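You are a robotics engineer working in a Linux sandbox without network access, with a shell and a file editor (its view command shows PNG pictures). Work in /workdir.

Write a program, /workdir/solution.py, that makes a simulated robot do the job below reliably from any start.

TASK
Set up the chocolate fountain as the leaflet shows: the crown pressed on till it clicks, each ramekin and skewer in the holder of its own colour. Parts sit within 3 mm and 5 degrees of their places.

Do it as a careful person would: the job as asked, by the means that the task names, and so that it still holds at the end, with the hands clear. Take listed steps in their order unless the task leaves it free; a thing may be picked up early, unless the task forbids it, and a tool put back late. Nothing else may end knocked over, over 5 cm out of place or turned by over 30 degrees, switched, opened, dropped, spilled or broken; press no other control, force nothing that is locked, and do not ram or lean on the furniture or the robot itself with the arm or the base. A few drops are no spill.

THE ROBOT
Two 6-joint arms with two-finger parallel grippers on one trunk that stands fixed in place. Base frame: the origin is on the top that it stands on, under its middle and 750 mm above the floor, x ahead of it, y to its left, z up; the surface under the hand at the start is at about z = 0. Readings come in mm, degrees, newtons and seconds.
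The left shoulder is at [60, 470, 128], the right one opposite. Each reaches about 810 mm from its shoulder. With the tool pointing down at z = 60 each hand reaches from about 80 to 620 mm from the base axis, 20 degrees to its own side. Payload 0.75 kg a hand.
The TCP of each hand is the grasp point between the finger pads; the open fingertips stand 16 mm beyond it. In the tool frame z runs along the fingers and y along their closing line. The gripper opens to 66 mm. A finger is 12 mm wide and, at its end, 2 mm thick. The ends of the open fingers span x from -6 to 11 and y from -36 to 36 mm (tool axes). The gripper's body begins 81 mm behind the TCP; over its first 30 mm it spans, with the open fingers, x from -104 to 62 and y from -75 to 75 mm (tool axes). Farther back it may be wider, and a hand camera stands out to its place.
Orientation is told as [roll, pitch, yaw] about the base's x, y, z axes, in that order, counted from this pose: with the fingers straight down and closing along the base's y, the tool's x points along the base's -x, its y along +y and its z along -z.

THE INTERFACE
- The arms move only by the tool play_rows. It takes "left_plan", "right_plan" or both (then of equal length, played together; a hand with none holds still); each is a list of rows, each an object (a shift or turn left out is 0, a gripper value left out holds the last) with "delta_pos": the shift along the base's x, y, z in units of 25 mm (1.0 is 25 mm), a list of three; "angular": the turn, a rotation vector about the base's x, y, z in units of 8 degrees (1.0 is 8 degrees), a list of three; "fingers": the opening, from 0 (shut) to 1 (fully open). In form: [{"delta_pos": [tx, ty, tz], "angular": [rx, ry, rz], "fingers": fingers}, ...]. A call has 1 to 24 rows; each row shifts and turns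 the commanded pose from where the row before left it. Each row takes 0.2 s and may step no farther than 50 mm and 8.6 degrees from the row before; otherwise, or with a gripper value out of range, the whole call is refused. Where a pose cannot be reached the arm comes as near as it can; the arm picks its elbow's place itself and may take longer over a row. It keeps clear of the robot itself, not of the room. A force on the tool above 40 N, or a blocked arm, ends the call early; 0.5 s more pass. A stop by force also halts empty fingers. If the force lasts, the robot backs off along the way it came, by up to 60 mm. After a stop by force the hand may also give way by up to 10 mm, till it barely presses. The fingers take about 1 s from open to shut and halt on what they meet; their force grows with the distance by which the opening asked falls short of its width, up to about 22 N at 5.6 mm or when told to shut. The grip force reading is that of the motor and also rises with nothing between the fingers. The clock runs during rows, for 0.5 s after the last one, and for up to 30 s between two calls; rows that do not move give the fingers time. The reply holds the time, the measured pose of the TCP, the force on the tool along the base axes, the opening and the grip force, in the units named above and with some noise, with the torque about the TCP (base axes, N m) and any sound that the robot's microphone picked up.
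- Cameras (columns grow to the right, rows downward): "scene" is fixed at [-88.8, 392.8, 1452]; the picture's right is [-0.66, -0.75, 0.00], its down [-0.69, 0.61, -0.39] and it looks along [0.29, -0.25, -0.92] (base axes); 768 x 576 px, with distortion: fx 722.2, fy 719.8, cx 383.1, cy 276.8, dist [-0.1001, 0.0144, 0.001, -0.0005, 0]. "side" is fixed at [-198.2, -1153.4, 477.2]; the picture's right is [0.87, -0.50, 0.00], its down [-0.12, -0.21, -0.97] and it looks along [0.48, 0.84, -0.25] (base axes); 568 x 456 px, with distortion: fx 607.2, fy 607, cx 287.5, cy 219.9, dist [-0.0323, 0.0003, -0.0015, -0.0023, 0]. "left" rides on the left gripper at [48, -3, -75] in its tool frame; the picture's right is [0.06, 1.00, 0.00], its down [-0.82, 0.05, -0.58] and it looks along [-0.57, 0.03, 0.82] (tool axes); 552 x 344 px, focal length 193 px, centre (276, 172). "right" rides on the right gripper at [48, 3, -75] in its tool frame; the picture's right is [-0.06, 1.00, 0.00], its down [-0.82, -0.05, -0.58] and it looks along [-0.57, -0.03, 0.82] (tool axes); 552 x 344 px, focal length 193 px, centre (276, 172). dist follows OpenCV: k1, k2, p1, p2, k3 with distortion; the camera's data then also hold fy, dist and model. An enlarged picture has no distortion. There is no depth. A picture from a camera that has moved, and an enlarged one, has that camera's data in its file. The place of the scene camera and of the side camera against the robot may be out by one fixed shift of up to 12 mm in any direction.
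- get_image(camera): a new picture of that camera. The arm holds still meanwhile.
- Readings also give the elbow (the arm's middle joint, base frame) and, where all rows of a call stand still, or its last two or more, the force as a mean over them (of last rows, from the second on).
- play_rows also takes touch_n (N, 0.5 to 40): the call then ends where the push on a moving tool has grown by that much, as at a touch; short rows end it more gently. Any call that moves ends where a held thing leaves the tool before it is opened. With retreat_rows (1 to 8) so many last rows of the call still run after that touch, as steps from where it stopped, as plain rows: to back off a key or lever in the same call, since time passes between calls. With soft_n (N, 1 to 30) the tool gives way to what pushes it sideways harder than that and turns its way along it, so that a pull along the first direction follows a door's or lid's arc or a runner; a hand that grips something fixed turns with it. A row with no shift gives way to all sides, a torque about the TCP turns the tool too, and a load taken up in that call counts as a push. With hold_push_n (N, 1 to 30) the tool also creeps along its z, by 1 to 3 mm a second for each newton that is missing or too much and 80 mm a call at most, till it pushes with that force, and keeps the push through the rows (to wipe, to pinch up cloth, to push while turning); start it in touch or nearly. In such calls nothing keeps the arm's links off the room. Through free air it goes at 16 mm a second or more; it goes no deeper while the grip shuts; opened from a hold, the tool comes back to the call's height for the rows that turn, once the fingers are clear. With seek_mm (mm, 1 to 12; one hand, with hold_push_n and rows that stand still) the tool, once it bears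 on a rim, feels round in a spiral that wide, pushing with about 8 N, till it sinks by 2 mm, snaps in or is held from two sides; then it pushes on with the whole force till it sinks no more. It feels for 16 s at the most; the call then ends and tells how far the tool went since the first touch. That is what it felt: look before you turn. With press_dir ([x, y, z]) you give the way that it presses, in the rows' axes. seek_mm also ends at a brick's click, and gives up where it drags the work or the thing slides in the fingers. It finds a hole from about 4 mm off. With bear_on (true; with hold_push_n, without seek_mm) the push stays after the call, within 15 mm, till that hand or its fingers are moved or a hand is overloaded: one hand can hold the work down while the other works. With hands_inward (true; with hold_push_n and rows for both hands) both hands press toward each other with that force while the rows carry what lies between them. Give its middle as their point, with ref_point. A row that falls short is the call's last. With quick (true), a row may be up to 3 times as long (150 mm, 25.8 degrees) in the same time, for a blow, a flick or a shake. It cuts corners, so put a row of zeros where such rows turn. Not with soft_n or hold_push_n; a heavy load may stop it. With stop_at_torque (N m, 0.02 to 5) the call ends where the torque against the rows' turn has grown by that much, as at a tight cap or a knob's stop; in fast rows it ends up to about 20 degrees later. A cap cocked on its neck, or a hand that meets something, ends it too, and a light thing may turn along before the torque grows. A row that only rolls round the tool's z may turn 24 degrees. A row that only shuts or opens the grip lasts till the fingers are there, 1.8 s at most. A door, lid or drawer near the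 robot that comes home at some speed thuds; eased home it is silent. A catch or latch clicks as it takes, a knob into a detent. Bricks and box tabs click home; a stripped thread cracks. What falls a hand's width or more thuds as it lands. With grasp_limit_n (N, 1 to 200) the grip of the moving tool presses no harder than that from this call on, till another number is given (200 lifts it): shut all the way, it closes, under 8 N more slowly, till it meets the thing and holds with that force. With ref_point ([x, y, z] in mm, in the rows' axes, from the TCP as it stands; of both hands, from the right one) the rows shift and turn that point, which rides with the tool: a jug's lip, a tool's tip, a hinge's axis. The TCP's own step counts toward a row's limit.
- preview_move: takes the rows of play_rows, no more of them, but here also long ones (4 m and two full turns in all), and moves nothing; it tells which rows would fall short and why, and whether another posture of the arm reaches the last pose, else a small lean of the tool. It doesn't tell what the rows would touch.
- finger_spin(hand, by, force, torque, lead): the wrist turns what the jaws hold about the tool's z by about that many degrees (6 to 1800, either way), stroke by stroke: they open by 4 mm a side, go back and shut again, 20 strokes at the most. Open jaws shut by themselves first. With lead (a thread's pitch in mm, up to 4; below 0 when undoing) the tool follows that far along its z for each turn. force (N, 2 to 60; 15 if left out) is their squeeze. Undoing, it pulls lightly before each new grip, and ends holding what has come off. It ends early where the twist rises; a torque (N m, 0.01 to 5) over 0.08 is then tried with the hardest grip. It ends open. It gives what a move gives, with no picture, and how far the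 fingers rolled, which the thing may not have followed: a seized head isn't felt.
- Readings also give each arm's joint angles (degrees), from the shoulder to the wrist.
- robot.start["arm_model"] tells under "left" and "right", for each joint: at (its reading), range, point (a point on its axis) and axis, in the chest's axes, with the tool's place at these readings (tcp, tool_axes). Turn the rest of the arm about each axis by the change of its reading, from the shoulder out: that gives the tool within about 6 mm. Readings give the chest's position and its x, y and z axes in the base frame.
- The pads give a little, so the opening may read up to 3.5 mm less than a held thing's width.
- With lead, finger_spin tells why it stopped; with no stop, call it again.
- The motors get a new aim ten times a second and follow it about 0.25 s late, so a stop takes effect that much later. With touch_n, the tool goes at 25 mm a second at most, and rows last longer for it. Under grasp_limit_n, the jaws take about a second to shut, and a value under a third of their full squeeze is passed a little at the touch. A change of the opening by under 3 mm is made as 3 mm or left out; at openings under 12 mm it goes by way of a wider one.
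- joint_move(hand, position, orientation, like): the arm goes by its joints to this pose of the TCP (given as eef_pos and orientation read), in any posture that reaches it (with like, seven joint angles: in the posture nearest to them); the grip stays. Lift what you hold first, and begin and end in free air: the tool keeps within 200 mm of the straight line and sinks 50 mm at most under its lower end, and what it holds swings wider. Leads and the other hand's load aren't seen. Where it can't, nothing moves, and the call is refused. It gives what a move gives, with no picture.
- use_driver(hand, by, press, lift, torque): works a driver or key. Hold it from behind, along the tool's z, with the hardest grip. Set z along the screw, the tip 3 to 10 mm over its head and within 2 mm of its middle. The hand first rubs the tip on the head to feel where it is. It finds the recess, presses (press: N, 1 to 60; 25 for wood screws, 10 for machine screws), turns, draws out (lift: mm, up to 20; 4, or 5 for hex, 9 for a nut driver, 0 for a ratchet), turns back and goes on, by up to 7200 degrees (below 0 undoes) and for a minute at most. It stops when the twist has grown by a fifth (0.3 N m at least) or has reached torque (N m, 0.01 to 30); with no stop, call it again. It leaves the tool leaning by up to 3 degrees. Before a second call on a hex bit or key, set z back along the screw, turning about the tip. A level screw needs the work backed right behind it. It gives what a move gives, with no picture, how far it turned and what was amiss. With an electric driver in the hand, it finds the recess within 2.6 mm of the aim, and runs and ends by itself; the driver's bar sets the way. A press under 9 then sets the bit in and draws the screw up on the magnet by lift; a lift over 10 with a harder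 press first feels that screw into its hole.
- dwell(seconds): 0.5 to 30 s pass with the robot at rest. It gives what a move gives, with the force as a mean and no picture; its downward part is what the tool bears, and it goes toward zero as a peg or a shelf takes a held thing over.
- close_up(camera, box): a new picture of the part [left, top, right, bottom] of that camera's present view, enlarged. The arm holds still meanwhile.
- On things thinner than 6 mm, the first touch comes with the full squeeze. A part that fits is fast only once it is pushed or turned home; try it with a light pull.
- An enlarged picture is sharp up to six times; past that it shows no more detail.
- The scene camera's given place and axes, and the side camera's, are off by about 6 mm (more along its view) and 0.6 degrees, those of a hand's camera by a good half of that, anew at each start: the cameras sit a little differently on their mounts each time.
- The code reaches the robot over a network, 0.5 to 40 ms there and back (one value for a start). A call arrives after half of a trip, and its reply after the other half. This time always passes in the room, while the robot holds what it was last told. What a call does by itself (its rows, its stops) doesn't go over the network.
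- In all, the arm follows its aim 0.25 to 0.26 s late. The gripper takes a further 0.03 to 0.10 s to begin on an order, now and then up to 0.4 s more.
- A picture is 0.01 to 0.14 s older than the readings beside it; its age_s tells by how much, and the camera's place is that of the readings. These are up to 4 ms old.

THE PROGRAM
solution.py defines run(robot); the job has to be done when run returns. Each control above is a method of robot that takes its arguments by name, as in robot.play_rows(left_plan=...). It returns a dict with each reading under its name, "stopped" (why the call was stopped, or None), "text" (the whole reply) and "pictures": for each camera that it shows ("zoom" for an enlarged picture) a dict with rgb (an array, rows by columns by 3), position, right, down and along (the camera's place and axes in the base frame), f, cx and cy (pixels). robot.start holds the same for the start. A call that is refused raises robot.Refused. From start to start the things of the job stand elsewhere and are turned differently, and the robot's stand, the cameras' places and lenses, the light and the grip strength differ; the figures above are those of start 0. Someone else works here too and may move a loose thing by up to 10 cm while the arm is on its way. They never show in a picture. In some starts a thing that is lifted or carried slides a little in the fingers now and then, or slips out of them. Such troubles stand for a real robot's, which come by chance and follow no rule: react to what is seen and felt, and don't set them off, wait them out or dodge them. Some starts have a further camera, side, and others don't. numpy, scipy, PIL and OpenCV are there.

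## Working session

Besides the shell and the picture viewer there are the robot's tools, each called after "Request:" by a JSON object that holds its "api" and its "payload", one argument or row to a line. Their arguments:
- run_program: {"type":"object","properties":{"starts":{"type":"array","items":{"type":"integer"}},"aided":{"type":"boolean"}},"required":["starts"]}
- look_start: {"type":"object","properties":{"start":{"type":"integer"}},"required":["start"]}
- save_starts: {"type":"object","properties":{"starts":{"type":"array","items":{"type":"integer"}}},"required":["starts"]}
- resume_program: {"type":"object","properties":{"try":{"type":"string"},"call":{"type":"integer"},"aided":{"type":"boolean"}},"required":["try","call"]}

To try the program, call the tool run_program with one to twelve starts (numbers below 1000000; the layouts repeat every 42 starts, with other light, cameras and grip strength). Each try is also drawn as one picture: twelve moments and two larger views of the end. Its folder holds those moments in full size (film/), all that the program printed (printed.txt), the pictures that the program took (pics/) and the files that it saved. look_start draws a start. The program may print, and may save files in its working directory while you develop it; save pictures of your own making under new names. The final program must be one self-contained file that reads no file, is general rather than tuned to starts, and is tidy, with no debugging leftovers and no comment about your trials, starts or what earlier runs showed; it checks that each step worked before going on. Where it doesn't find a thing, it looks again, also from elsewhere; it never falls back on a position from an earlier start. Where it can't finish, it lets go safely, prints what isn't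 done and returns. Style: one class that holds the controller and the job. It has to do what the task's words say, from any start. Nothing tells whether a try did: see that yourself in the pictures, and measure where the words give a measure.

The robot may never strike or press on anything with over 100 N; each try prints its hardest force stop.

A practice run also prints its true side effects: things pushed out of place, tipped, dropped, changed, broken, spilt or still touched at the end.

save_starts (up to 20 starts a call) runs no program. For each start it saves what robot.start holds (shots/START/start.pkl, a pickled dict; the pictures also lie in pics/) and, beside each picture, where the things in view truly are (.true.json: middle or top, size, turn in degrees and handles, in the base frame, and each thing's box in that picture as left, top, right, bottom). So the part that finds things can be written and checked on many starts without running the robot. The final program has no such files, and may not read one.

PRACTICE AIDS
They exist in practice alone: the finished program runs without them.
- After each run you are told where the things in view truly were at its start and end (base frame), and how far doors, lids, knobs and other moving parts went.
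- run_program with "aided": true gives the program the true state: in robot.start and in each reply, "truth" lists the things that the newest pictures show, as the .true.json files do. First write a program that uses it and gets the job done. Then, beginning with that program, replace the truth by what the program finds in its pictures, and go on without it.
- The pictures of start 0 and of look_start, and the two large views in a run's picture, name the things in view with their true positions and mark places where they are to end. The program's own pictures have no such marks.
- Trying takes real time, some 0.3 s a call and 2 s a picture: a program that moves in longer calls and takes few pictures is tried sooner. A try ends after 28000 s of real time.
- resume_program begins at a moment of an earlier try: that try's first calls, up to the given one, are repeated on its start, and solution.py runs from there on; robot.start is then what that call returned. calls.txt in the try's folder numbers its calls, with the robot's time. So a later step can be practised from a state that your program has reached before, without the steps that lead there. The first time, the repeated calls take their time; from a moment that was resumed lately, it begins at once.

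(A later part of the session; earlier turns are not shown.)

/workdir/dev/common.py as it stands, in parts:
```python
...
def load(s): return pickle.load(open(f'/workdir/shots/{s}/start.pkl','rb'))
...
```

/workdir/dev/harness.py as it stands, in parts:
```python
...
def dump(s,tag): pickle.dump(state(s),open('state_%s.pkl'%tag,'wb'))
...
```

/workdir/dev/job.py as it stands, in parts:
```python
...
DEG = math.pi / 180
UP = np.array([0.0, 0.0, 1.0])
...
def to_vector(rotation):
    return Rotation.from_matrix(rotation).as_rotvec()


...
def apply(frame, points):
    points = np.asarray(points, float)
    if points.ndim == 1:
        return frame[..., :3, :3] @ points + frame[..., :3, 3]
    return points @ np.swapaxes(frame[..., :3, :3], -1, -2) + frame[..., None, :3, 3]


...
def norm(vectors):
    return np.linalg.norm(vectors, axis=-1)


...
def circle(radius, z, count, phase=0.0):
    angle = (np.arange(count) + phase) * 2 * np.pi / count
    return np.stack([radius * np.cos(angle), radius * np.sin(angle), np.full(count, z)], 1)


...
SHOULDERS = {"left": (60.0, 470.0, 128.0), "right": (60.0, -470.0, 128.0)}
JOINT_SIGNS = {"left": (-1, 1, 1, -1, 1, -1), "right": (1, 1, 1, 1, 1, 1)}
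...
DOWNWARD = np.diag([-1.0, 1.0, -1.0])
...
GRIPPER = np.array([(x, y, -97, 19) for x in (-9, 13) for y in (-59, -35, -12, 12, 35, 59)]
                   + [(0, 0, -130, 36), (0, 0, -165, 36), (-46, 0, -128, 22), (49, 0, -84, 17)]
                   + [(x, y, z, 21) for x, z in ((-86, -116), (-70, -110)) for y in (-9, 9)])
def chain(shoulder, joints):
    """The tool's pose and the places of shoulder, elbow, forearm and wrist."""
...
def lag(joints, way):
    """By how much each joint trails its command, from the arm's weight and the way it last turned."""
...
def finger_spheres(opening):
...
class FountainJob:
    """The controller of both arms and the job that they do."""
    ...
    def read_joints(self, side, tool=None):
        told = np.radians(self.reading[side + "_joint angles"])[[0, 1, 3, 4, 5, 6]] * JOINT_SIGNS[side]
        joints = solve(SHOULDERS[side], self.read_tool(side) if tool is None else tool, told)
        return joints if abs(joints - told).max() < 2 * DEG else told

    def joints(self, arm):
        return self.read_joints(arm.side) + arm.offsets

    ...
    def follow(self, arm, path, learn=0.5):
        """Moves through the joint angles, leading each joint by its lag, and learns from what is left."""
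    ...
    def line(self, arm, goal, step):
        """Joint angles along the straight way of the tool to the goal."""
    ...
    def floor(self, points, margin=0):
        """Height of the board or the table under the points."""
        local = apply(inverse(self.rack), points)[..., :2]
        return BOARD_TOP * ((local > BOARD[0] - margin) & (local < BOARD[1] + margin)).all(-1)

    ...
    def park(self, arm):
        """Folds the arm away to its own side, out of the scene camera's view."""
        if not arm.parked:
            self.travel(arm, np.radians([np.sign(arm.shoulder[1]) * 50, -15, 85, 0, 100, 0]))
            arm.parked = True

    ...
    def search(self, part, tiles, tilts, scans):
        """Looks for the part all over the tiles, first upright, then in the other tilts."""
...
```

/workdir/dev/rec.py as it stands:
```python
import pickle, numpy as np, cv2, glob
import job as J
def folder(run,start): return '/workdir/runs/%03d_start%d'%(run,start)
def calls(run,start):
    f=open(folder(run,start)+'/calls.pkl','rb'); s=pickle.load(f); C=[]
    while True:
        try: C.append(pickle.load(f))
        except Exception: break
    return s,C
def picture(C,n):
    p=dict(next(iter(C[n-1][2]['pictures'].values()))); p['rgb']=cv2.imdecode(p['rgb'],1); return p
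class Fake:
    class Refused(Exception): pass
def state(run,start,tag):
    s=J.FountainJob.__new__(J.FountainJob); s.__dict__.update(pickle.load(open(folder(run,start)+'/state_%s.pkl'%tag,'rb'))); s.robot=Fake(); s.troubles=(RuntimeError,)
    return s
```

View /workdir/dev/m.png

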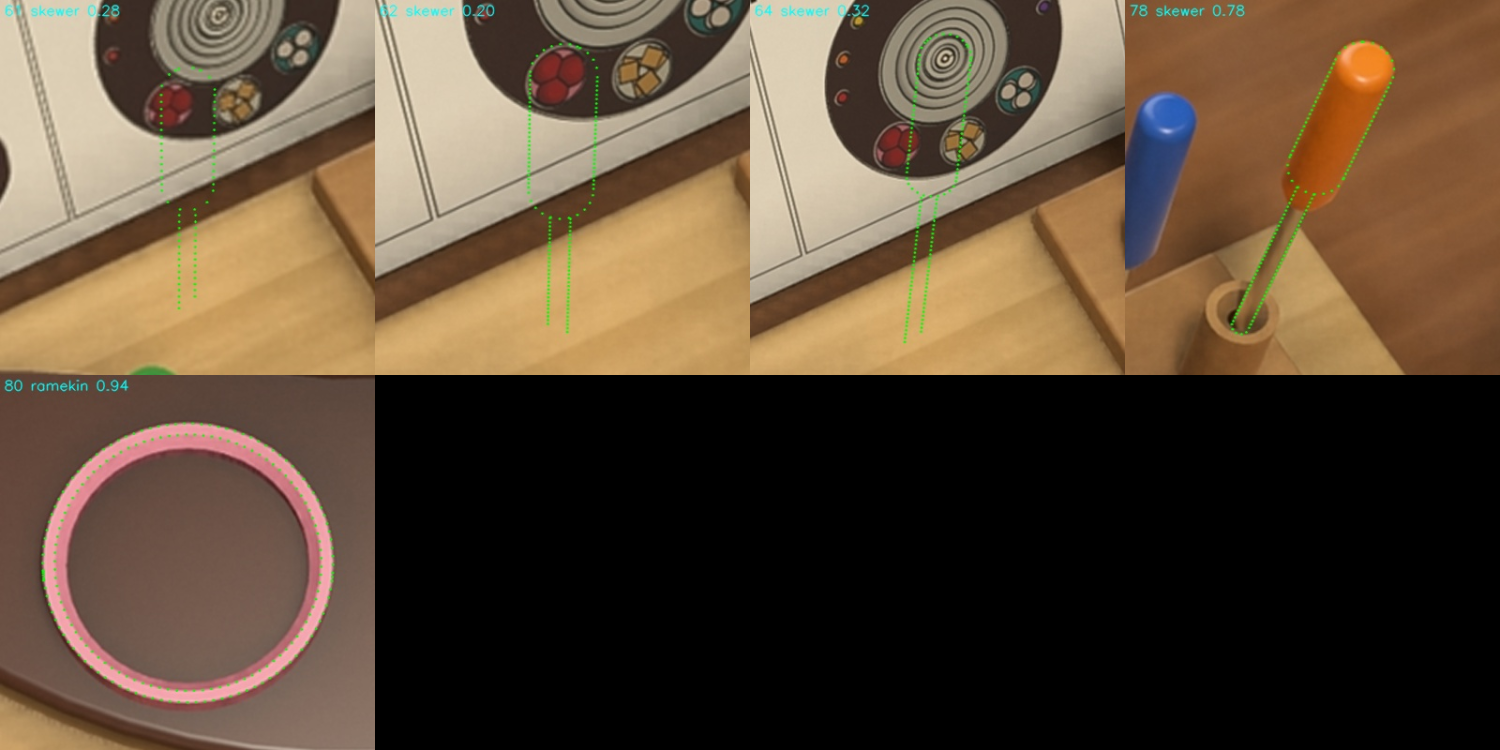

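```bash
cd /workdir/dev && cat src/b_vision.py
```

```text
# ---------------------------------------------------------------- fitting shapes to pictures

def solid_edges(item, eye, gap):
    """Points on a solid's creases and outline as seen from eye, their directions and weights."""
    eye, profile = eye - item.at, item.profile
    away, bearing = max(norm(eye[:2]), 1e-6), math.atan2(eye[1], eye[0])
    found = [(np.zeros((0, 3)), np.zeros((0, 3)), 0)]
    for i, (r, z, crease, wall) in enumerate(profile):
        rounded = 0 < i < len(profile) - 1 and wall and profile[i - 1, 3]
        if r and (crease or rounded):
            points = circle(r, z, int(np.clip(2 * np.pi * r / gap, 10, 150)), 0.37 * i)
            if not crease:
                outward = points[:, :2] @ eye[:2] / r - r
                before, after = (dz * outward - dr * (eye[2] - z)
                                 for dr, dz in np.diff(profile[i - 1:i + 2, :2], axis=0))
                points = points[before * after < 0]
            found.append((points, points[:, [1, 0, 2]] * (-1, 1, 0), crease or wall))
        if wall:
            dr, dz = profile[i + 1, :2] - (r, z)
            cosine = (r - dr / dz * (z - eye[2])) / away
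            count = max(1, round(math.hypot(dr, dz) / gap))
            along = (np.arange(count)[:, None] + 0.5) / count
            for side in (-1, 1) if abs(cosine) < 1 else ():
                degrees = (bearing + side * math.acos(cosine)) / DEG
                direction = polar(dr, degrees, dz)
                found.append((polar(r, degrees, z) + along * direction, np.tile(direction, (count, 1)), wall))
    if item.name == "auger":
        angle = np.arange(0, (FLIGHT.high - FLIGHT.low) / FLIGHT.pitch * 2 * np.pi, gap / FLIGHT.radius)
        x, y, rise = FLIGHT.radius * np.cos(angle), FLIGHT.radius * np.sin(angle), FLIGHT.pitch / (2 * np.pi)
        for drop, weight in ((0, 1), (FLIGHT.thickness, 0.5)):
            found.append((np.c_[x, y, FLIGHT.low + rise * angle - drop], np.c_[-y, x, 0 * x + rise], weight))
    points, directions, weights = zip(*found)
    return (np.concatenate(points) + item.at, np.concatenate(directions),
            np.repeat(weights, [len(p) for p in points]))


def hidden(bodies, eye, points):
    """Which of the points the bodies, each a shape and its pose, hide from eye."""
    out = np.zeros(len(points), bool)
    length = norm(eye - points)
    rays = (eye - points) / length[:, None]
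    for shape, frame in bodies:
        for item in shape:
            offset = points - apply(frame, item.at + item.middle)
            nearest = np.clip(-(offset * rays).sum(1), 0, length)
            near = np.flatnonzero(~out & (norm(offset + nearest[:, None] * rays) < item.radius))
            if not len(near):
                continue
            start, ray = offset[near] @ frame[:3, :3] + item.middle, rays[near] @ frame[:3, :3]
            r, z = item.profile[:-1, :2].T
            dr, dz = np.diff(item.profile[:, :2], axis=0).T
            dz = np.where(abs(dz) < 1e-2, 1e-2, dz)
            u, v = r + dr / dz * (start[:, 2:] - z), dr / dz * ray[:, 2:]
            a = (ray[:, :2] ** 2).sum(1)[:, None] - v * v + 1e-12
            b = (start[:, :2] * ray[:, :2]).sum(1)[:, None] - u * v
            square = b * b - a * ((start[:, :2] ** 2).sum(1)[:, None] - u * u)
            for sign in (-1, 1):
                reach = (sign * np.sqrt(abs(square)) - b) / a
                share = (start[:, 2:] + reach * ray[:, 2:] - z) / dz
                out[near] |= ((square > 1e-6) & (reach > 1) & (reach < length[near, None])
                              & (share >= 0) & (share <= 1)).any(1)
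    return out


def camera_pose(picture):
    left, _, right = np.linalg.svd(np.stack([picture[k] for k in ("right", "down", "along")], 1))
    return pose(left @ right, picture["position"])


def make_view(picture, frame, lens=1.0):
    """A picture without distortion, with its camera's pose and its edges' strength and direction."""
    image = picture["rgb"].astype(np.float32)
    level = cv2.GaussianBlur(image.mean(2), (0, 0), 6) + 25
    mean = image.mean(2, keepdims=True)
    vivid = cv2.GaussianBlur(2 * image - mean, (0, 0), 1.2)
    gx, gy = cv2.Sobel(vivid, cv2.CV_32F, 1, 0) / 8, cv2.Sobel(vivid, cv2.CV_32F, 0, 1) / 8
    xx, xy, yy = (cv2.GaussianBlur(np.einsum("ijk,ijk->ij", a, b) / 3, (0, 0), 0.8)
                  for a, b in ((gx, gx), (gx, gy), (gy, gy)))
    strength, angle = np.sqrt(np.hypot(xx - yy, 2 * xy)) / level, np.arctan2(2 * xy, xx - yy) / 2
    y, x = np.indices(strength.shape, np.float32)
    crest = np.all([strength >= cv2.remap(strength, x + side * np.cos(angle), y + side * np.sin(angle),
                                          cv2.INTER_LINEAR) for side in (-1, 1)], 0)
    noise = max(4 * float(np.median(strength)), 0.008)
    return Record(frame=frame, focal=picture["f"] * lens, size=np.array(image.shape[1::-1]), rgb=picture["rgb"],
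                  centre=np.array([picture["cx"], picture["cy"]]) - 0.5, level=level, noise=noise,
                  smooth=cv2.GaussianBlur(2 * image - mean, (0, 0), 0.8), angle=angle, maps={},
                  ridge=crest * strength ** 2 / (strength ** 2 + noise ** 2), mask=np.zeros(level.shape, np.uint8))


def pixels(view, points):
    """Where points given in the camera's frame show."""
    return points[..., :2] * (view.focal / np.maximum(points[..., 2:], 1)) + view.centre.astype(points.dtype)


def edge_maps(view, spread):
    """For twelve directions: whether such an edge lies within spread pixels, less the clutter."""
    if spread not in view.maps:
        kernel = cv2.getStructuringElement(cv2.MORPH_ELLIPSE, (2 * spread + 1,) * 2)
        maps = np.zeros((12,) + view.ridge.shape, np.int8)
        rows, columns = np.nonzero(view.ridge)
        for k in range(12):
            off = abs((view.angle[rows, columns] - k * np.pi / 12 + np.pi / 2) % np.pi - np.pi / 2)
            edges = np.zeros(view.ridge.shape, np.uint8)
            edges[rows, columns] = 100 * view.ridge[rows, columns] * np.clip(1.6 - off / 0.2, 0, 1)
            near = cv2.GaussianBlur(cv2.dilate(edges, kernel), (0, 0), 0.7 * spread)
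            maps[k] = near - np.float32(0.6) * cv2.blur(near, (25 + 3 * spread,) * 2)
        view.maps[spread] = maps
    return view.maps[spread]


def visible_edges(view, bodies, others=(), gap=7, most=600):
    """Points of the bodies' visible edges about gap pixels apart, in the camera's frame."""
    eye, found = view.frame[:3, 3], []
    for shape, frame in bodies:
        local = apply(inverse(frame), eye)
        for item in shape:
            points, directions, weights = solid_edges(
                item, local, gap * norm(local - item.at - item.middle) / view.focal)
            found.append((apply(frame, points), directions @ frame[:3, :3].T, weights))
    world, directions, weights = (np.concatenate(x) for x in zip(*found))
    points = (world - eye) @ view.frame[:3, :3]
    where = pixels(view, points)
    keep = np.flatnonzero((points[:, 2] > 15) & (where > 3).all(1) & (where < view.size - 4).all(1))
    keep = keep[view.mask[where[keep, 1].astype(int), where[keep, 0].astype(int)] == 0]
    keep = keep[~hidden(list(bodies) + list(others), eye, world[keep])]
    if len(keep) > most:
        keep = keep[np.linspace(0, len(keep) - 1, most).astype(int)]
    normals = np.cross(points[keep], directions[keep] @ view.frame[:3, :3])
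    return Record(points=points[keep], normals=normals / (norm(normals[:, :2])[:, None] + 1e-9),
                  weights=weights[keep], world=world[keep])


def sensitivity(view, edges, centre):
    """Pixels by which each edge moves across itself per shift, turn about centre and focal change."""
    across = edges.normals * (view.focal / edges.points[:, 2:])
    world = across @ view.frame[:3, :3].T
    return np.c_[world, np.cross(edges.world - centre, world), (across * edges.points)[:, :2].sum(1)]


def edge_support(view, edges, points, spread):
    """How well each set of moved edge points lies on edges of the picture."""
    direction = np.rint(np.arctan2(edges.normals[:, 1], edges.normals[:, 0]) * 12 / np.pi).astype(np.int32) % 12
    where = (pixels(view, points) + 0.5).astype(np.int32)
    x, y = where[..., 0], where[..., 1]
    width, height = (int(n) for n in view.size)
    found = edge_maps(view, spread).take((direction * height + y) * width + x, mode="clip")
    found *= (x >= 0) & (x < width) & (y >= 0) & (y < height)
    return found @ (edges.weights / edges.weights.sum() / 100).astype(np.float32)


def peaks(places, scores, count, apart):
    """Indices of the best scores whose places lie apart."""
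    scores, chosen = scores.copy(), []
    while len(chosen) < count and scores.max() > -np.inf:
        chosen.append(scores.argmax())
        scores[norm(places - places[chosen[-1]]) < apart] = -np.inf
    return chosen


def coarse_motions(view, edges, centre, doubt):
    """The few motions within the doubt that best lay the edges on those of the picture."""
    rng = np.random.default_rng(0)
    root = np.linalg.cholesky(doubt)
    moves = sensitivity(view, edges, centre)[:, :6] @ root
    power, axes = np.linalg.eigh(moves.T @ moves / len(moves))
    width, root = np.sqrt(np.maximum(power, 1e-9)), root @ axes
    spreads = [s for s in (12, 6, 3, 2) if s <= max(3, width.max() / 1.5)]
    to_camera, arms = inverse(view.frame), (edges.world - centre).astype(np.float32)

    def rate(guesses, spread):
        motions = guesses @ root.T
        rotations = np.swapaxes(to_camera[:3, :3] @ from_vector(motions[:, 3:]), 1, 2).astype(np.float32)
        points = arms @ rotations + apply(to_camera, centre + motions[:, :3]).astype(np.float32)[:, None]
        return edge_support(view, edges, points, spread) - 0.004 * (guesses ** 2).sum(1)

    count = int(np.clip(30 * np.prod(np.maximum(2 * width / spreads[0], 1)), 500, 8000))
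    guesses = rng.normal(size=(count, 6)) * np.where(width > spreads[0], 1.1, 0.5)
    guesses[0] = 0
    guesses = guesses[peaks(guesses * width, rate(guesses, spreads[0]), 20, spreads[0])]
    for spread in spreads:
        for shrink in (1, 0.7, 0.5):
            steps = rng.normal(size=(len(guesses), 36, 6)) * np.minimum(spread * shrink / width, 0.5)
            steps[:, 0] = 0
            scores = rate((guesses[:, None] + steps).reshape(-1, 6), spread).reshape(len(guesses), -1)
            guesses = guesses + steps[np.arange(len(guesses)), scores.argmax(1)]
        guesses = guesses[peaks(guesses * width, scores.max(1), max(4, len(guesses) // 2), spread / 2)]
    return guesses[:3] @ root.T


def crossings(view, edges, reach):
    """Offsets and strengths of the five strongest picture edges across each edge point."""
    where, across = pixels(view, edges.points), edges.normals[:, :2]
    offsets = np.arange(-reach - 1, reach + 1.01, 0.5)
    colours = 0
    for aside in (-2, 0, 2):
        line = (where + aside * across[:, ::-1] * (-1, 1))[:, None] + offsets[:, None] * across[:, None]
        colours = colours + cv2.remap(view.smooth, line.astype(np.float32), None, cv2.INTER_LINEAR,
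                                      borderMode=cv2.BORDER_REPLICATE) / 3
    slope = np.sqrt(((colours[:, 2:] - colours[:, :-2]) ** 2).mean(2))
    slope /= view.level[where[:, 1].astype(int), where[:, 0].astype(int), None]
    before, here, after = slope[:, :-2], slope[:, 1:-1], slope[:, 2:]
    crest = (here > before) & (here >= after)
    offsets = offsets[2:-2] + 0.25 * crest * (before - after) / np.minimum(before - 2 * here + after, -1e-9)
    strengths = crest * here ** 2 / (here ** 2 + view.noise ** 2)
    best = np.argsort(-strengths, 1)[:, :5]
    return np.take_along_axis(offsets, best, 1), np.take_along_axis(strengths, best, 1)


def refine(view, bodies, others, centre, prior, motion):
    """Robust least squares on the edges' offsets, from a motion that is nearly right."""
    motion = np.r_[motion, 0.0]
    for widths in ((3, 2), (1.2, 0.8)):
        move = twist(motion, centre)
        edges = visible_edges(view, [(shape, move @ frame) for shape, frame in bodies], others)
        if len(edges.points) < 12:
            return Record(move=np.eye(4), motion=motion, score=0.0, merit=0.0, edges=edges)
        moves = sensitivity(view, edges, centre + motion[:3])
        offsets, strengths = crossings(view, edges, int(2.5 * widths[0] + 2))
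        offsets, step = offsets - moves[:, 6:] * motion[6], np.zeros(7)
        for width in np.repeat(widths, 4):
            likely = strengths * np.exp(-0.5 * ((offsets - (moves @ step)[:, None]) / width) ** 2)
            total = likely.sum(1) + 1e-9
            weights = 0.3 * edges.weights * total / (total + 0.25) / width ** 2
            knowledge = moves.T @ (moves * weights[:, None]) + prior
            step = np.linalg.solve(knowledge, moves.T @ (weights * (likely * offsets).sum(1) / total) - prior @ motion)
        motion = np.r_[motion[:3] + step[:3], to_vector(from_vector(step[3:6]) @ from_vector(motion[3:6])),
                       motion[6] + step[6]]
    hits = (strengths * np.exp(-0.5 * (offsets - (moves @ step)[:, None]) ** 2)).max(1)
    score = float(hits @ edges.weights / edges.weights.sum())
    return Record(move=twist(motion, centre), motion=motion, score=score, doubt=inverse(knowledge),
                  merit=score - 0.003 * motion @ prior @ motion, edges=edges)


def locate(view, bodies, centre, doubt, others=(), lens_doubt=1e-5):
    """The rigid move that lays the bodies on the picture; score is the share of edges found."""
    prior = np.diag(np.r_[np.zeros(6), lens_doubt ** -2])
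    prior[:6, :6] = inverse(doubt)
    edges = visible_edges(view, bodies, others, gap=9, most=200)
    starts = coarse_motions(view, edges, centre, doubt) if len(edges.points) >= 10 else [np.zeros(6)]
    return max((refine(view, bodies, others, centre, prior, start) for start in starts), key=lambda fit: fit.merit)


def doubt_of(frame, shift, tilt, spin=0.1):
    """Covariance of a pose: shift in mm along the base's axes, tilt and spin of its axis in degrees."""
    doubt = np.diag(np.r_[np.ones(3) * shift, np.zeros(3)] ** 2)
    doubt[3:, 3:] = frame[:3, :3] @ np.diag(np.radians([tilt, tilt, spin]) ** 2) @ frame[:3, :3].T
    return doubt


def scan(view, shape, frames, half, step):
    """Slides the shape in each of the poses over a square; gives the best scores and poses."""
    ticks = np.arange(-half, half + step / 2, step)
    grid = np.array([(x, y, 0) for x in ticks for y in ticks], float)
    slides, found = (grid @ view.frame[:3, :3]).astype(np.float32), []
    for frame in frames:
        edges = visible_edges(view, [(shape, frame)], gap=6, most=80 if len(shape) == 1 else 200)
        if len(edges.points) >= 12:
            spread = max(2, round(0.55 * step * view.focal / edges.points[:, 2].mean()))
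            scores = edge_support(view, edges, edges.points.astype(np.float32) + slides[:, None], spread)
            found += [(scores[k], shifted(frame, grid[k])) for k in peaks(grid, scores, 3, 30)]
    return found


def colour_at(view, points, bodies):
    """Median chromaticity of those points that are in sight."""
    where = pixels(view, apply(inverse(view.frame), points))
    seen = (where > 0).all(1) & (where < view.size - 1).all(1)
    clear = seen & ~hidden(bodies, view.frame[:3, 3], points)
    x, y = np.rint(where[clear if clear.any() else seen]).astype(int).T
    rgb = view.rgb[y, x] + 1.0
    return np.median(rgb / rgb.sum(1, keepdims=True), 0) if len(rgb) else np.full(3, 1 / 3)
```

```bash
cd /workdir/dev && awk '$1>=36 && $1<=47' /workdir/runs/015_start3/log.txt | cut -c1-170; python - <<'EOF'
from rec import *
import json
s,C=calls(15,3)
for n in range(36,48): print(n,C[n-1][0],C[n-1][1] if C[n-1][0]=='close_up' else '')
t=json.load(open(glob.glob('/workdir/shots/3/pics/*scene*.true.json')[0]))
for x in (t if isinstance(t,list) else t.get('things',t)): print({k:v for k,v in x.items() if k!='box'})
EOF
```

```text
  45    fit find_rack scene skewer 0.46 n23 [ 508.  -129.    25.8] t0.9 moved [0.3 0.3 0.1] 1.7deg
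  45    fit find_rack scene skewer 0.24 n83 [ 509.9 -164.9   25.7] t2.7 moved [ 0.6 -0.1  0.3] 2.1deg
  45    fit find_rack scene skewer 0.78 n84 [ 510.7 -206.1   24.9] t1.0 moved [ 0. -0.  0.] 0.1deg
  45    fit find_rack scene skewer 0.72 n79 [ 514.  -247.1   24.1] t4.0 moved [ 1.3  2.7 -0.5] 4.4deg
  45    fit find_rack scene skewer 0.78 n80 [ 511.7 -284.3   24.1] t0.7 moved [ 0.  -0.2  0.1] 0.2deg
  45    fit find_rack scene skewer 0.78 n79 [ 514.2 -325.6   23.2] t3.5 moved [-1.5 -0.5 -0.4] 3.3deg
  46    fit search scene basin 0.79 n600 [455.4 209.1  10.2] t0.0 moved [-0.1 -0.1  0.5] 0.1deg
  47    fit search scene large tier 0.75 n343 [309.  401.3   9.3] t10.0 moved [ 0.2  0.1 -0.5] 0.2deg
36 close_up {'camera': 'scene', 'box': [370.868770060949, 225.1536777668644, 679.0338512344506, 456.27748864699055]}
37 close_up {'camera': 'scene', 'box': [248.72472401610707, 275.88856657680117, 572.5789382445677, 518.7792272481465]}
38 close_up {'camera': 'scene', 'box': [123.06135712294221, 330.55040375162514, 450.3274854541087, 576.0]}
39 close_up {'camera': 'scene', 'box': [41.518430484178026, 383.14849555880073, 298.6537697391103, 576.0]}
40 close_up {'camera': 'scene', 'box': [427.117596714079, 89.84780668887561, 691.1211021295604, 287.85043575048667]}
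41 close_up {'camera': 'scene', 'box': [320.08900020831436, 129.1700716895785, 599.5578517624061, 338.77171035514726]}
42 close_up {'camera': 'scene', 'box': [202.99510310025826, 172.66761659373836, 497.1084573869747, 393.2526323087757]}
43 close_up {'camera': 'scene', 'box': [80.08766686055066, 219.97585884779986, 387.12136972996933, 450.2511359998639]}
44 close_up {'camera': 'scene', 'box': [0.0, 266.103239477089, 316.2445832659769, 503.28667692657166]}
45 close_up {'camera': 'scene', 'box': [416.3723284687678, 121.02094872793849, 570.0454447229046, 236.27578591854103]}
46 close_up {'camera': 'scene', 'box': [204.13368720842368, 271.2938833672575, 334.3678171988697, 368.969480860092]}
47 close_up {'camera': 'scene', 'box': [142.5024791767985, 388.6920325490747, 270.5024791767985, 484.6920325490747]}
{'name': 'fountain base', 'centre': [397.0, -29.0, 54.0], 'size': [276.0, 276.0, 84.0], 'yaw': -90.0, 'tilt': 0, 'foot_top_z': [12.0, 96.0]}
{'name': 'fountain basin', 'centre': [456.0, 208.0, 32.0], 'size': [152.0, 152.0, 40.0], 'yaw': -90.0, 'tilt': 0, 'foot_top_z': [12.0, 52.0]}
{'name': 'auger', 'centre': [497.0, 343.0, 95.0], 'size': [21.0, 21.0, 142.0], 'yaw': -90.0, 'tilt': 0, 'foot_top_z': [24.0, 166.0]}
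{'name': 'fountain tower', 'centre': [419.0, -217.0, 77.0], 'size': [48.0, 48.0, 130.0], 'yaw': 108.0, 'tilt': 0, 'foot_top_z': [12.0, 142.0]}
{'name': 'large tier', 'centre': [313.0, 405.0, 24.0], 'size': [114.0, 111.0, 29.0], 'yaw': 136.0, 'tilt': 10, 'foot_top_z': [-4.0, 53.0]}
{'name': 'medium tier', 'centre': [305.0, 183.0, 25.0], 'size': [90.0, 88.0, 26.0], 'yaw': -90.0, 'tilt': 0, 'foot_top_z': [12.0, 38.0]}
{'name': 'small tier', 'centre': [410.0, -317.0, 24.0], 'size': [68.0, 66.0, 24.0], 'yaw': -90.0, 'tilt': 0, 'foot_top_z': [12.0, 36.0]}
{'name': 'strawberry ramekin', 'centre': [337.0, -226.0, 34.0], 'size': [54.0, 54.0, 43.0], 'yaw': 120.0, 'tilt': 0, 'foot_top_z': [12.0, 55.0]}
{'name': 'sponge ramekin', 'centre': [309.0, -398.0, 34.0], 'size': [54.0, 54.0, 43.0], 'yaw': 79.0, 'tilt': 0, 'foot_top_z': [12.0, 55.0]}
{'name': 'marshmallow ramekin', 'centre': [247.0, -237.0, 34.0], 'size': [54.0, 54.0, 43.0], 'yaw': -86.0, 'tilt': 0, 'foot_top_z': [12.0, 55.0]}
{'name': 'dipping skewer', 'centre': [505.0, -243.0, 88.0], 'size': [12.0, 12.0, 128.0], 'yaw': -90.0, 'tilt': 2, 'foot_top_z': [24.0, 152.0]}
{'name': 'dipping skewer', 'centre': [502.0, -402.0, 88.0], 'size': [12.0, 12.0, 128.0], 'yaw': -90.0, 'tilt': 2, 'foot_top_z': [24.0, 152.0]}
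{'name': 'dipping skewer', 'centre': [502.0, -324.0, 88.0], 'size': [12.0, 12.0, 128.0], 'yaw': -90.0, 'tilt': 2, 'foot_top_z': [24.0, 152.0]}
{'name': 'dipping skewer', 'centre': [505.0, -208.0, 88.0], 'size': [12.0, 12.0, 128.0], 'yaw': -90.0, 'tilt': 2, 'foot_top_z': [24.0, 152.0]}
{'name': 'dipping skewer', 'centre': [506.0, -361.0, 88.0], 'size': [12.0, 12.0, 128.0], 'yaw': -90.0, 'tilt': 2, 'foot_top_z': [24.0, 152.0]}
{'name': 'dipping skewer', 'centre': [505.0, -286.0, 88.0], 'size': [12.0, 12.0, 128.0], 'yaw': -90.0, 'tilt': 2, 'foot_top_z': [24.0, 152.0]}
```

```bash
cd /workdir/dev && cat ../solution.py && cat > probe.py <<'EOF'
import numpy as np, pickle, job as J, time
from job import *
def rows_for(cur,targets):
    rows=[]
    for t in targets:
        rows.append({"delta_pos":((t[:3,3]-cur[:3,3])/25).tolist(),"angular":(to_vector(t[:3,:3]@cur[:3,:3].T)/DEG/8).tolist()}); cur=t
    return rows
def body(robot):
    s=FountainJob(robot); rng=np.random.default_rng(1); out=[]
    for a in s.arms.values(): s.park(a)
    R=s.arms['right']
    # crossing the wrist singularity by joints
    q=np.radians([-20,-30,80,10,14,-10]); s.follow(R,np.linspace(s.joints(R),q,12)[1:]); print('before',s.joints(R)/DEG,s.reading['time'])
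    def jm(q):
        T=chain(SHOULDERS['right'],q+lag(q,R.way))[0]
        like=np.insert(q*JOINT_SIGNS['right']/DEG,2,0)
        s.reading=robot.joint_move(hand='right',position=T[:3,3].tolist(),orientation=Rotation.from_matrix(T[:3,:3]@DOWNWARD).as_euler('xyz',degrees=True).tolist(),like=like.tolist()); R.command=T
        print('jm',q/DEG,'->',s.joints(R)/DEG,s.reading['time']); print(s.reading['text'][:300] if q[4]<-.4 else '')
    jm(np.radians([-20,-30,80,20,-14,-20]))
    s.follow(R,[np.radians([-20,-30,80,20,-20,-20])]); print('rows',s.joints(R)/DEG,s.reading['time'])
    jm(np.radians([-10,-30,90,-40,-30,20]))
    s.follow(R,[np.radians([-10,-30,90,-40,-35,20])]); print('rows',s.joints(R)/DEG,s.reading['time'])
    jm(np.radians([20,-20,80,0,60,0]))
    s.follow(R,[np.radians([20,-20,80,0,65,0])]); print('rows',s.joints(R)/DEG,s.reading['time'])
    t0=time.time(); q0=s.read_joints('right',R.command) 
    for k in range(900):
        mode=k%3
        if mode==0: q=rng.uniform([-60,-75,125,-80,15,-170],[110,20,176,80,124,170])
        elif mode==1: q=rng.uniform([70,-30,30,-80,15,-170],[130,60,150,80,124,170])
        else: q=rng.uniform([-30,-60,100,-80,15,-170],[110,60,170,80,124,170])
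        path=np.linspace(q0,q*DEG,25)[1:]
        try: r=robot.preview_move(right_plan=rows_for(R.command,chain(SHOULDERS['right'],path)[0]))
        except robot.Refused as e: continue
        out.append((path,r['text']))
    print(time.time()-t0,len(out),r.keys()); pickle.dump((out,s.joints(s.arms['left'])),open('probe.pkl','wb'))
EOF
cat > ../solution.py <<'EOF'
import sys; sys.path.insert(0,'/workdir/dev')
import harness, probe
def run(robot): harness.run(robot,probe.body)
EOF
```

```text
import os; os.environ['OPENBLAS_NUM_THREADS']='1'
import sys; sys.path.insert(0,'/workdir/dev')
from harness import run
```

Request:
{"api": "run_program", "payload": {
  "starts": [4]
}}

```text
start 4: the program ran to its end; ended at 33 s after 909 calls; force stops 0; side effects: none; picture: runs/016_start4/film.png
truly, at the start (base frame, mm): fountain base middle [347.0, 21.0, 54.0], turned -90.0 degrees; fountain basin middle [406.0, 258.0, 32.0], turned -90.0 degrees; auger middle [447.0, 393.0, 95.0], turned -90.0 degrees; fountain tower middle [360.0, -179.0, 77.0], turned -90.0 degrees; large tier middle [318.0, 419.0, 27.0], turned 11.0 degrees; medium tier middle [195.0, 272.0, 25.0], turned -124.0 degrees; small tier middle [360.0, -267.0, 24.0], turned -90.0 degrees; strawberry ramekin middle [268.0, -174.0, 34.0], turned -90.0 degrees; sponge ramekin middle [280.0, -277.0, 34.0], turned 88.0 degrees; marshmallow ramekin middle [280.0, -367.0, 34.0], turned 178.0 degrees; dipping skewer middle [455.0, -193.0, 88.0], turned -90.0 degrees; dipping skewer middle [452.0, -352.0, 88.0], turned -90.0 degrees; dipping skewer middle [452.0, -274.0, 88.0], turned -90.0 degrees; dipping skewer middle [455.0, -158.0, 88.0], turned -90.0 degrees; dipping skewer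 middle [456.0, -312.0, 88.0], turned -90.0 degrees; dipping skewer middle [455.0, -236.0, 88.0], turned -90.0 degrees
truly, at the end (base frame, mm): fountain base middle [347.0, 21.0, 54.0], turned -90.0 degrees; fountain basin middle [406.0, 258.0, 32.0], turned -90.0 degrees; auger middle [447.0, 393.0, 95.0], turned -90.0 degrees; fountain tower middle [360.0, -179.0, 77.0], turned -90.0 degrees; large tier middle [318.0, 419.0, 27.0], turned 11.0 degrees; medium tier middle [195.0, 272.0, 25.0], turned -124.0 degrees; small tier middle [360.0, -267.0, 24.0], turned -90.0 degrees; strawberry ramekin middle [268.0, -174.0, 34.0], turned -90.0 degrees; sponge ramekin middle [280.0, -277.0, 34.0], turned 88.0 degrees; marshmallow ramekin middle [280.0, -367.0, 34.0], turned 178.0 degrees; dipping skewer middle [455.0, -193.0, 88.0], turned -90.0 degrees; dipping skewer middle [452.0, -352.0, 88.0], turned -90.0 degrees; dipping skewer middle [452.0, -274.0, 88.0], turned -90.0 degrees; dipping skewer middle [455.0, -158.0, 88.0], turned -90.0 degrees; dipping skewer middle [456.0, -312.0, 88.0], turned -90.0 degrees; dipping skewer middle [455.0, -236.0, 88.0], turned -90.0 degrees
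before [-20.13 -29.73  79.48   9.96  14.58  -9.94] 11.7
jm [-20. -30.  80.  20. -14. -20.] -> [-19.87 -30.02  79.36  19.74 -13.84 -19.4 ] 12.9

rows [-20.09 -30.06  80.28  20.19 -20.3  -20.16] 13.8
jm [-10. -30.  90. -40. -30.  20.] -> [-10.3  -30.    90.02 -39.7  -30.05  19.29] 15.7
time: 15.7
left_eef_pos: [248.5, 696.9, 341.2]
left_orientation: [0.0, -10.5, 49.9]
left_ft_force: [3.8, 3.4, 2.9]
left_torque: [-0.14, 0.06, -0.02]
left_opening: 66.0
left_grasp_force: 0.1
left_joint angles: [-50.2, -15.5, 0.0, 85.1, 0.0, 100.0, -0.4]
left_elbow: [45.9, 453.1, 432.9]
right_eef_pos:
rows [-10.17 -30.02  90.08 -40.75 -35.24  20.7 ] 16.7
jm [ 20. -20.  80.   0.  60.   0.] -> [ 20.22 -20.58  80.56  -0.71  59.82   0.76] 19.2

rows [ 20.1  -20.01  79.99   0.29  65.02  -0.24] 20.2
117.88701796531677 900 dict_keys(['stopped', 'text', 'right hand would fall short', 'pictures'])
```

```bash
cd /workdir/dev && cat > t20.py <<'EOF'
import pickle,re,collections,numpy as np
from job import *
np.set_printoptions(precision=1,suppress=True,linewidth=200)
out,ql=pickle.load(open('/workdir/runs/016_start4/probe.pkl','rb'))
print(out[0][1][:600]); print(out[3][1][:900])
c=collections.Counter()
for p,t in out:
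    m=re.search(r'row (\d+): ([^;]*);',t); c[re.sub(r'\d+','N',m.group(2)) if m else None]+=1
print(c)
EOF
python t20.py
```

```text
every row is in reach
right hand would fall short: row 23, 24 (row 23: the arm would meet the robot's body; short by 14.0 mm and 4.0 degrees; no clear posture reaches the last pose from here)
Counter({None: 612, "the arm would meet the robot's body": 288})
```

```bash
cd /workdir/dev && cat > t20.py <<'EOF'
import pickle,re,collections,numpy as np
from job import *
import matplotlib; matplotlib.use('Agg'); import matplotlib.pyplot as plt
np.set_printoptions(precision=1,suppress=True,linewidth=200)
out,ql=pickle.load(open('/workdir/runs/016_start4/probe.pkl','rb'))
S=np.array(SHOULDERS['right']); bad=[];good=[];pre=[]
for p,t in out:
    m=re.search(r'row (\d+): ([^;]*);',t)
    k=int(m.group(1)) if m else 25
    good+=list(p[:k-1])
    if m: bad.append(p[k-1]); pre.append(p[k-2])
bad,good,pre=map(np.array,(bad,good,pre)); np.savez('probe.npz',bad=bad,good=good,pre=pre)
fig,ax=plt.subplots(2,3,figsize=(16,10))
for Q,c,s in((good[::3],'g',1),(bad,'r',8)):
    T,pl=chain(S,Q); tcp=T[:,:3,3]; w=pl[3]
    ax[0,0].scatter(tcp[:,0],tcp[:,1],c=c,s=s); ax[0,1].scatter(norm(tcp[:,:2]-S[:2]),tcp[:,2],c=c,s=s); ax[0,2].scatter(norm(tcp[:,:2]),tcp[:,2],c=c,s=s)
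    ax[1,0].scatter(Q[:,2]/DEG,Q[:,4]/DEG,c=c,s=s); ax[1,1].scatter(Q[:,0]/DEG,Q[:,1]/DEG,c=c,s=s); ax[1,2].scatter(w[:,0],w[:,1],c=c,s=s)
for a,t in zip(ax.flat,['tcp xy','r from shoulder,z','r from mast,z','J3,J5','J1,J2','wrist xy']): a.set_title(t); a.grid()
plt.tight_layout(); plt.savefig('a.png',dpi=90)
EOF
python t20.py
```

```text
Traceback (most recent call last):
  File "/workdir/dev/t20.py", line 3, in <module>
    import matplotlib; matplotlib.use('Agg'); import matplotlib.pyplot as plt
    ^^^^^^^^^^^^^^^^^
ModuleNotFoundError: No module named 'matplotlib'
```

View /workdir/dev/a.png

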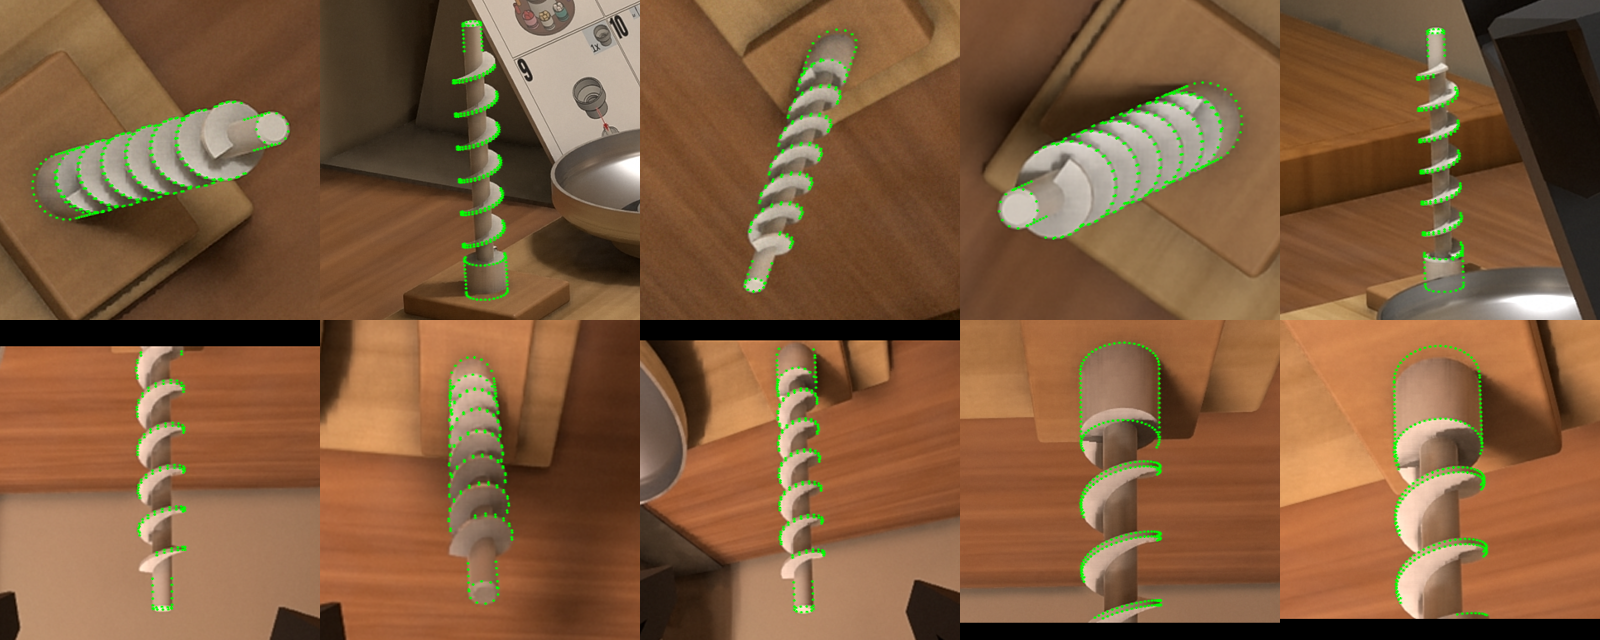

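```bash
cd /workdir/dev && cat > plot.py <<'EOF'
import numpy as np, cv2
def scatter(sets,title,size=480):
    im=np.full((size,size,3),255,np.uint8); A=np.concatenate([np.c_[x,y] for x,y,_,_ in sets]); lo,hi=A.min(0),A.max(0); lo,hi=lo-.05*(hi-lo),hi+.05*(hi-lo)
    f=lambda P:((P-lo)/(hi-lo)*(size,-size)+(0,size)).astype(int)
    for k in range(2):
        st=10**np.floor(np.log10((hi-lo)[k]/2)); st*=2 if (hi-lo)[k]/st>12 else 1
        for v in np.arange(np.ceil(lo[k]/st)*st,hi[k],st):
            p=f(np.array([v,v]))[k]
            cv2.line(im,*([(p,0),(p,size)] if k==0 else [(0,p),(size,p)]),(220,220,220)); cv2.putText(im,'%g'%round(v,3),(p,size-4) if k==0 else (2,p),0,.35,(0,0,0))
    for x,y,c,r in sets:
        for p in f(np.c_[x,y]): cv2.circle(im,tuple(map(int,p)),r,c,-1)
    cv2.putText(im,title,(40,16),0,.55,(0,0,0)); return im
def grid(ims,cols,name):
    while len(ims)%cols: ims.append(ims[0]*0)
    cv2.imwrite(name,np.vstack([np.hstack(ims[i:i+cols]) for i in range(0,len(ims),cols)]))
EOF
cat > t20.py <<'EOF'
import pickle,re,collections,numpy as np
from job import *; from plot import *
out,ql=pickle.load(open('/workdir/runs/016_start4/probe.pkl','rb'))
S=np.array(SHOULDERS['right']); bad=[];good=[];pre=[]
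for p,t in out:
    m=re.search(r'row (\d+): ([^;]*);',t)
    k=int(m.group(1)) if m else 25
    good+=list(p[:k-1])
    if m: bad.append(p[k-1]); pre.append(p[k-2])
bad,good,pre=map(np.array,(bad,good,pre)); np.savez('probe.npz',bad=bad,good=good,pre=pre)
def feats(Q):
    T,pl=chain(S,Q); tcp=T[:,:3,3]; w=pl[3]
    return [(tcp[:,0],tcp[:,1]),(norm(tcp[:,:2]-S[:2]),tcp[:,2]),(norm(tcp[:,:2]),tcp[:,2]),(Q[:,2]/DEG,Q[:,4]/DEG),(Q[:,0]/DEG,Q[:,1]/DEG),(w[:,0],w[:,1])]
grid([scatter([(*g,(0,170,0),1),(*b,(0,0,255),2)],t) for g,b,t in zip(feats(good[::2]),feats(bad),['tcp xy','r from shoulder,z','r from mast,z','J3,J5','J1,J2','wrist xy'])],3,'a.png')
EOF
python t20.py
```

```text
(no output)
```

View /workdir/dev/a.png

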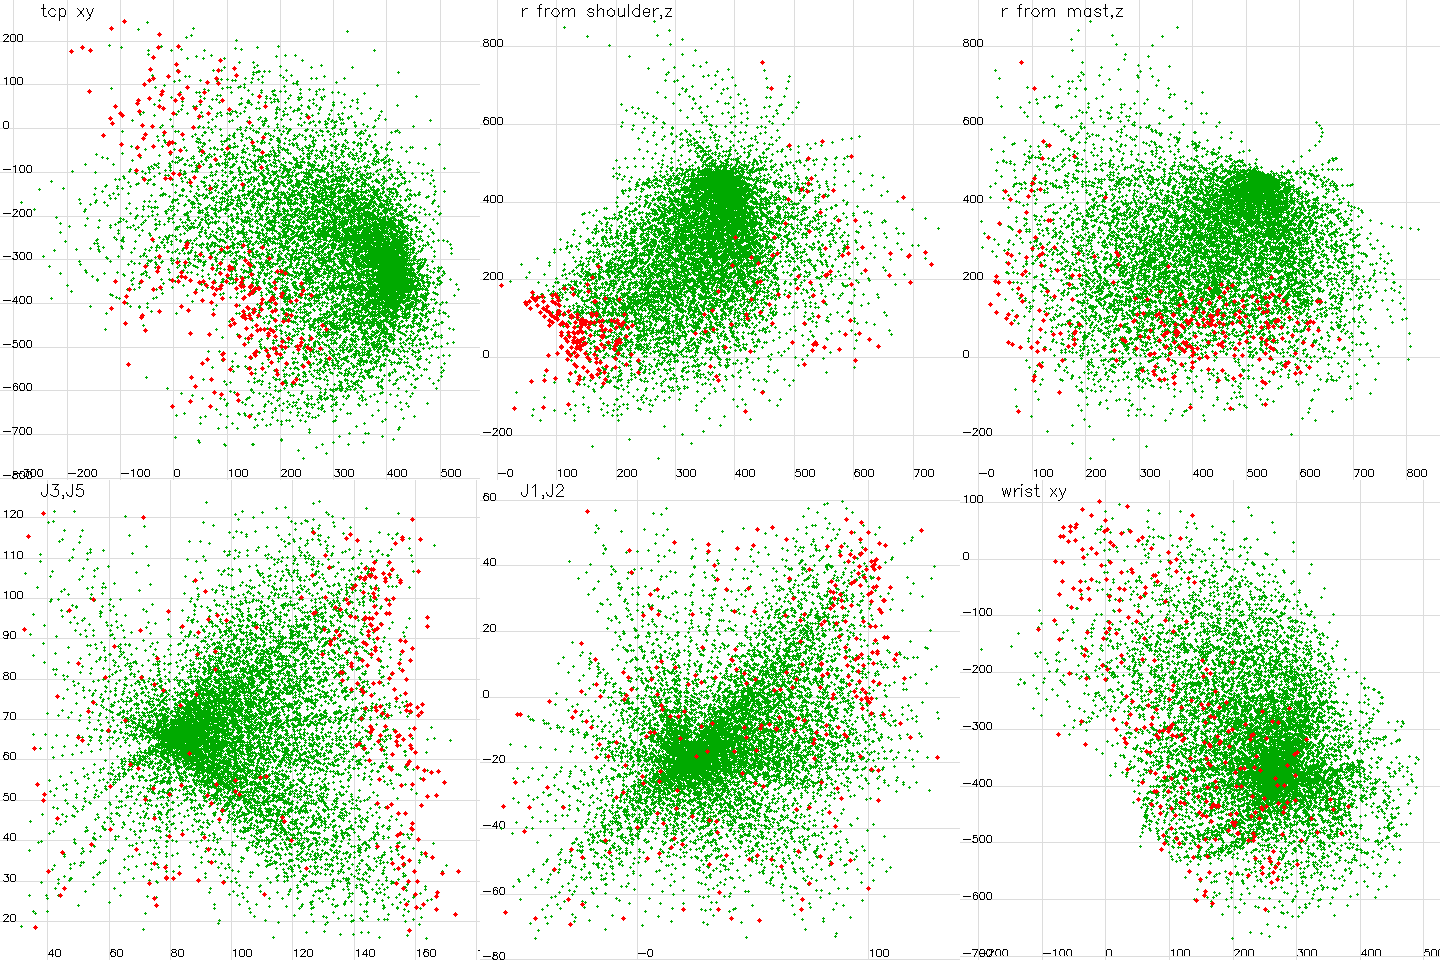

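```bash
cd /workdir/dev && cat > t21.py <<'EOF'
import numpy as np
from job import *; from plot import *
D=np.load('probe.npz'); S=np.array(SHOULDERS['right'])
H=np.concatenate([finger_spheres(66),GRIPPER])
def seg(P,a,b):
    a,b=a[:,None],b[:,None]; t=np.clip(((P-a)*(b-a)).sum(-1)/((b-a)**2).sum(-1),0,1); return norm(P-a-t[...,None]*(b-a))
def feats(Q):
    T,(sh,el,_,wr)=chain(S,Q); sh=np.broadcast_to(sh,el.shape); P=apply(T,H[:,:3]); r=H[:,3]
    L=np.stack([wr+s*(el-wr) for s in np.linspace(0,1,7)],1)
    mast=np.minimum((norm(P[...,:2])-r).min(1),(norm(L[...,:2])-40).min(1))
    ped=(seg(P,sh*(1,1,0)-200*UP,sh)-r).min(1); up=(seg(P,sh,el)-r).min(1)
    return mast,ped,up,T
b,g,p=feats(D['bad']),feats(D['good']),feats(D['pre'])
m=b[0]<120
print('mast bad',np.percentile(b[0][m],[0,10,50,90,100]).round(),'good min',np.percentile(g[0],[0,.1,.5]).round())
print('ped bad',np.percentile(b[1][~m],[0,10,50,90,100]).round(),'good',np.percentile(g[1],[0,.1,.5,1]).round())
print('up bad',np.percentile(b[2][~m],[0,10,50,90,100]).round(),'good',np.percentile(g[2],[0,.1,.5,1]).round())
k=(g[1]<160); k2=g[0]<120; B,G=D['bad']/DEG,D['good']/DEG
grid([scatter([(g[1][k],g[2][k],(0,170,0),1),(b[1][~m],b[2][~m],(0,0,255),2)],'ped,up'),scatter([(g[1][k],G[k,5],(0,170,0),1),(b[1][~m],B[~m,5],(0,0,255),2)],'ped,J6'),
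 scatter([(g[0][k2],g[3][k2,2,3],(0,170,0),1),(b[0][m],b[3][m,2,3],(0,0,255),2)],'mast,z')],3,'a.png')
Q=np.radians([[67.2,-50.1,157.4,-17.4,59.5,-20.1],[65.3,-49.2,155.8,-18.1,62.4,-17.3]]); print(feats(Q)[:3])
EOF
python t21.py
```

```text
mast bad [-37. -20.   1.  30.  71.] good min [-37. -21.   1.]
ped bad [-11.  42.  81. 105. 142.] good [-4. 44. 72. 85.]
up bad [ 13.  44.  90. 125. 148.] good [36. 53. 70. 84.]
(array([286.51782049, 291.27809669]), array([71.62327041, 76.96561588]), array([71.62327041, 76.96561588]))
```

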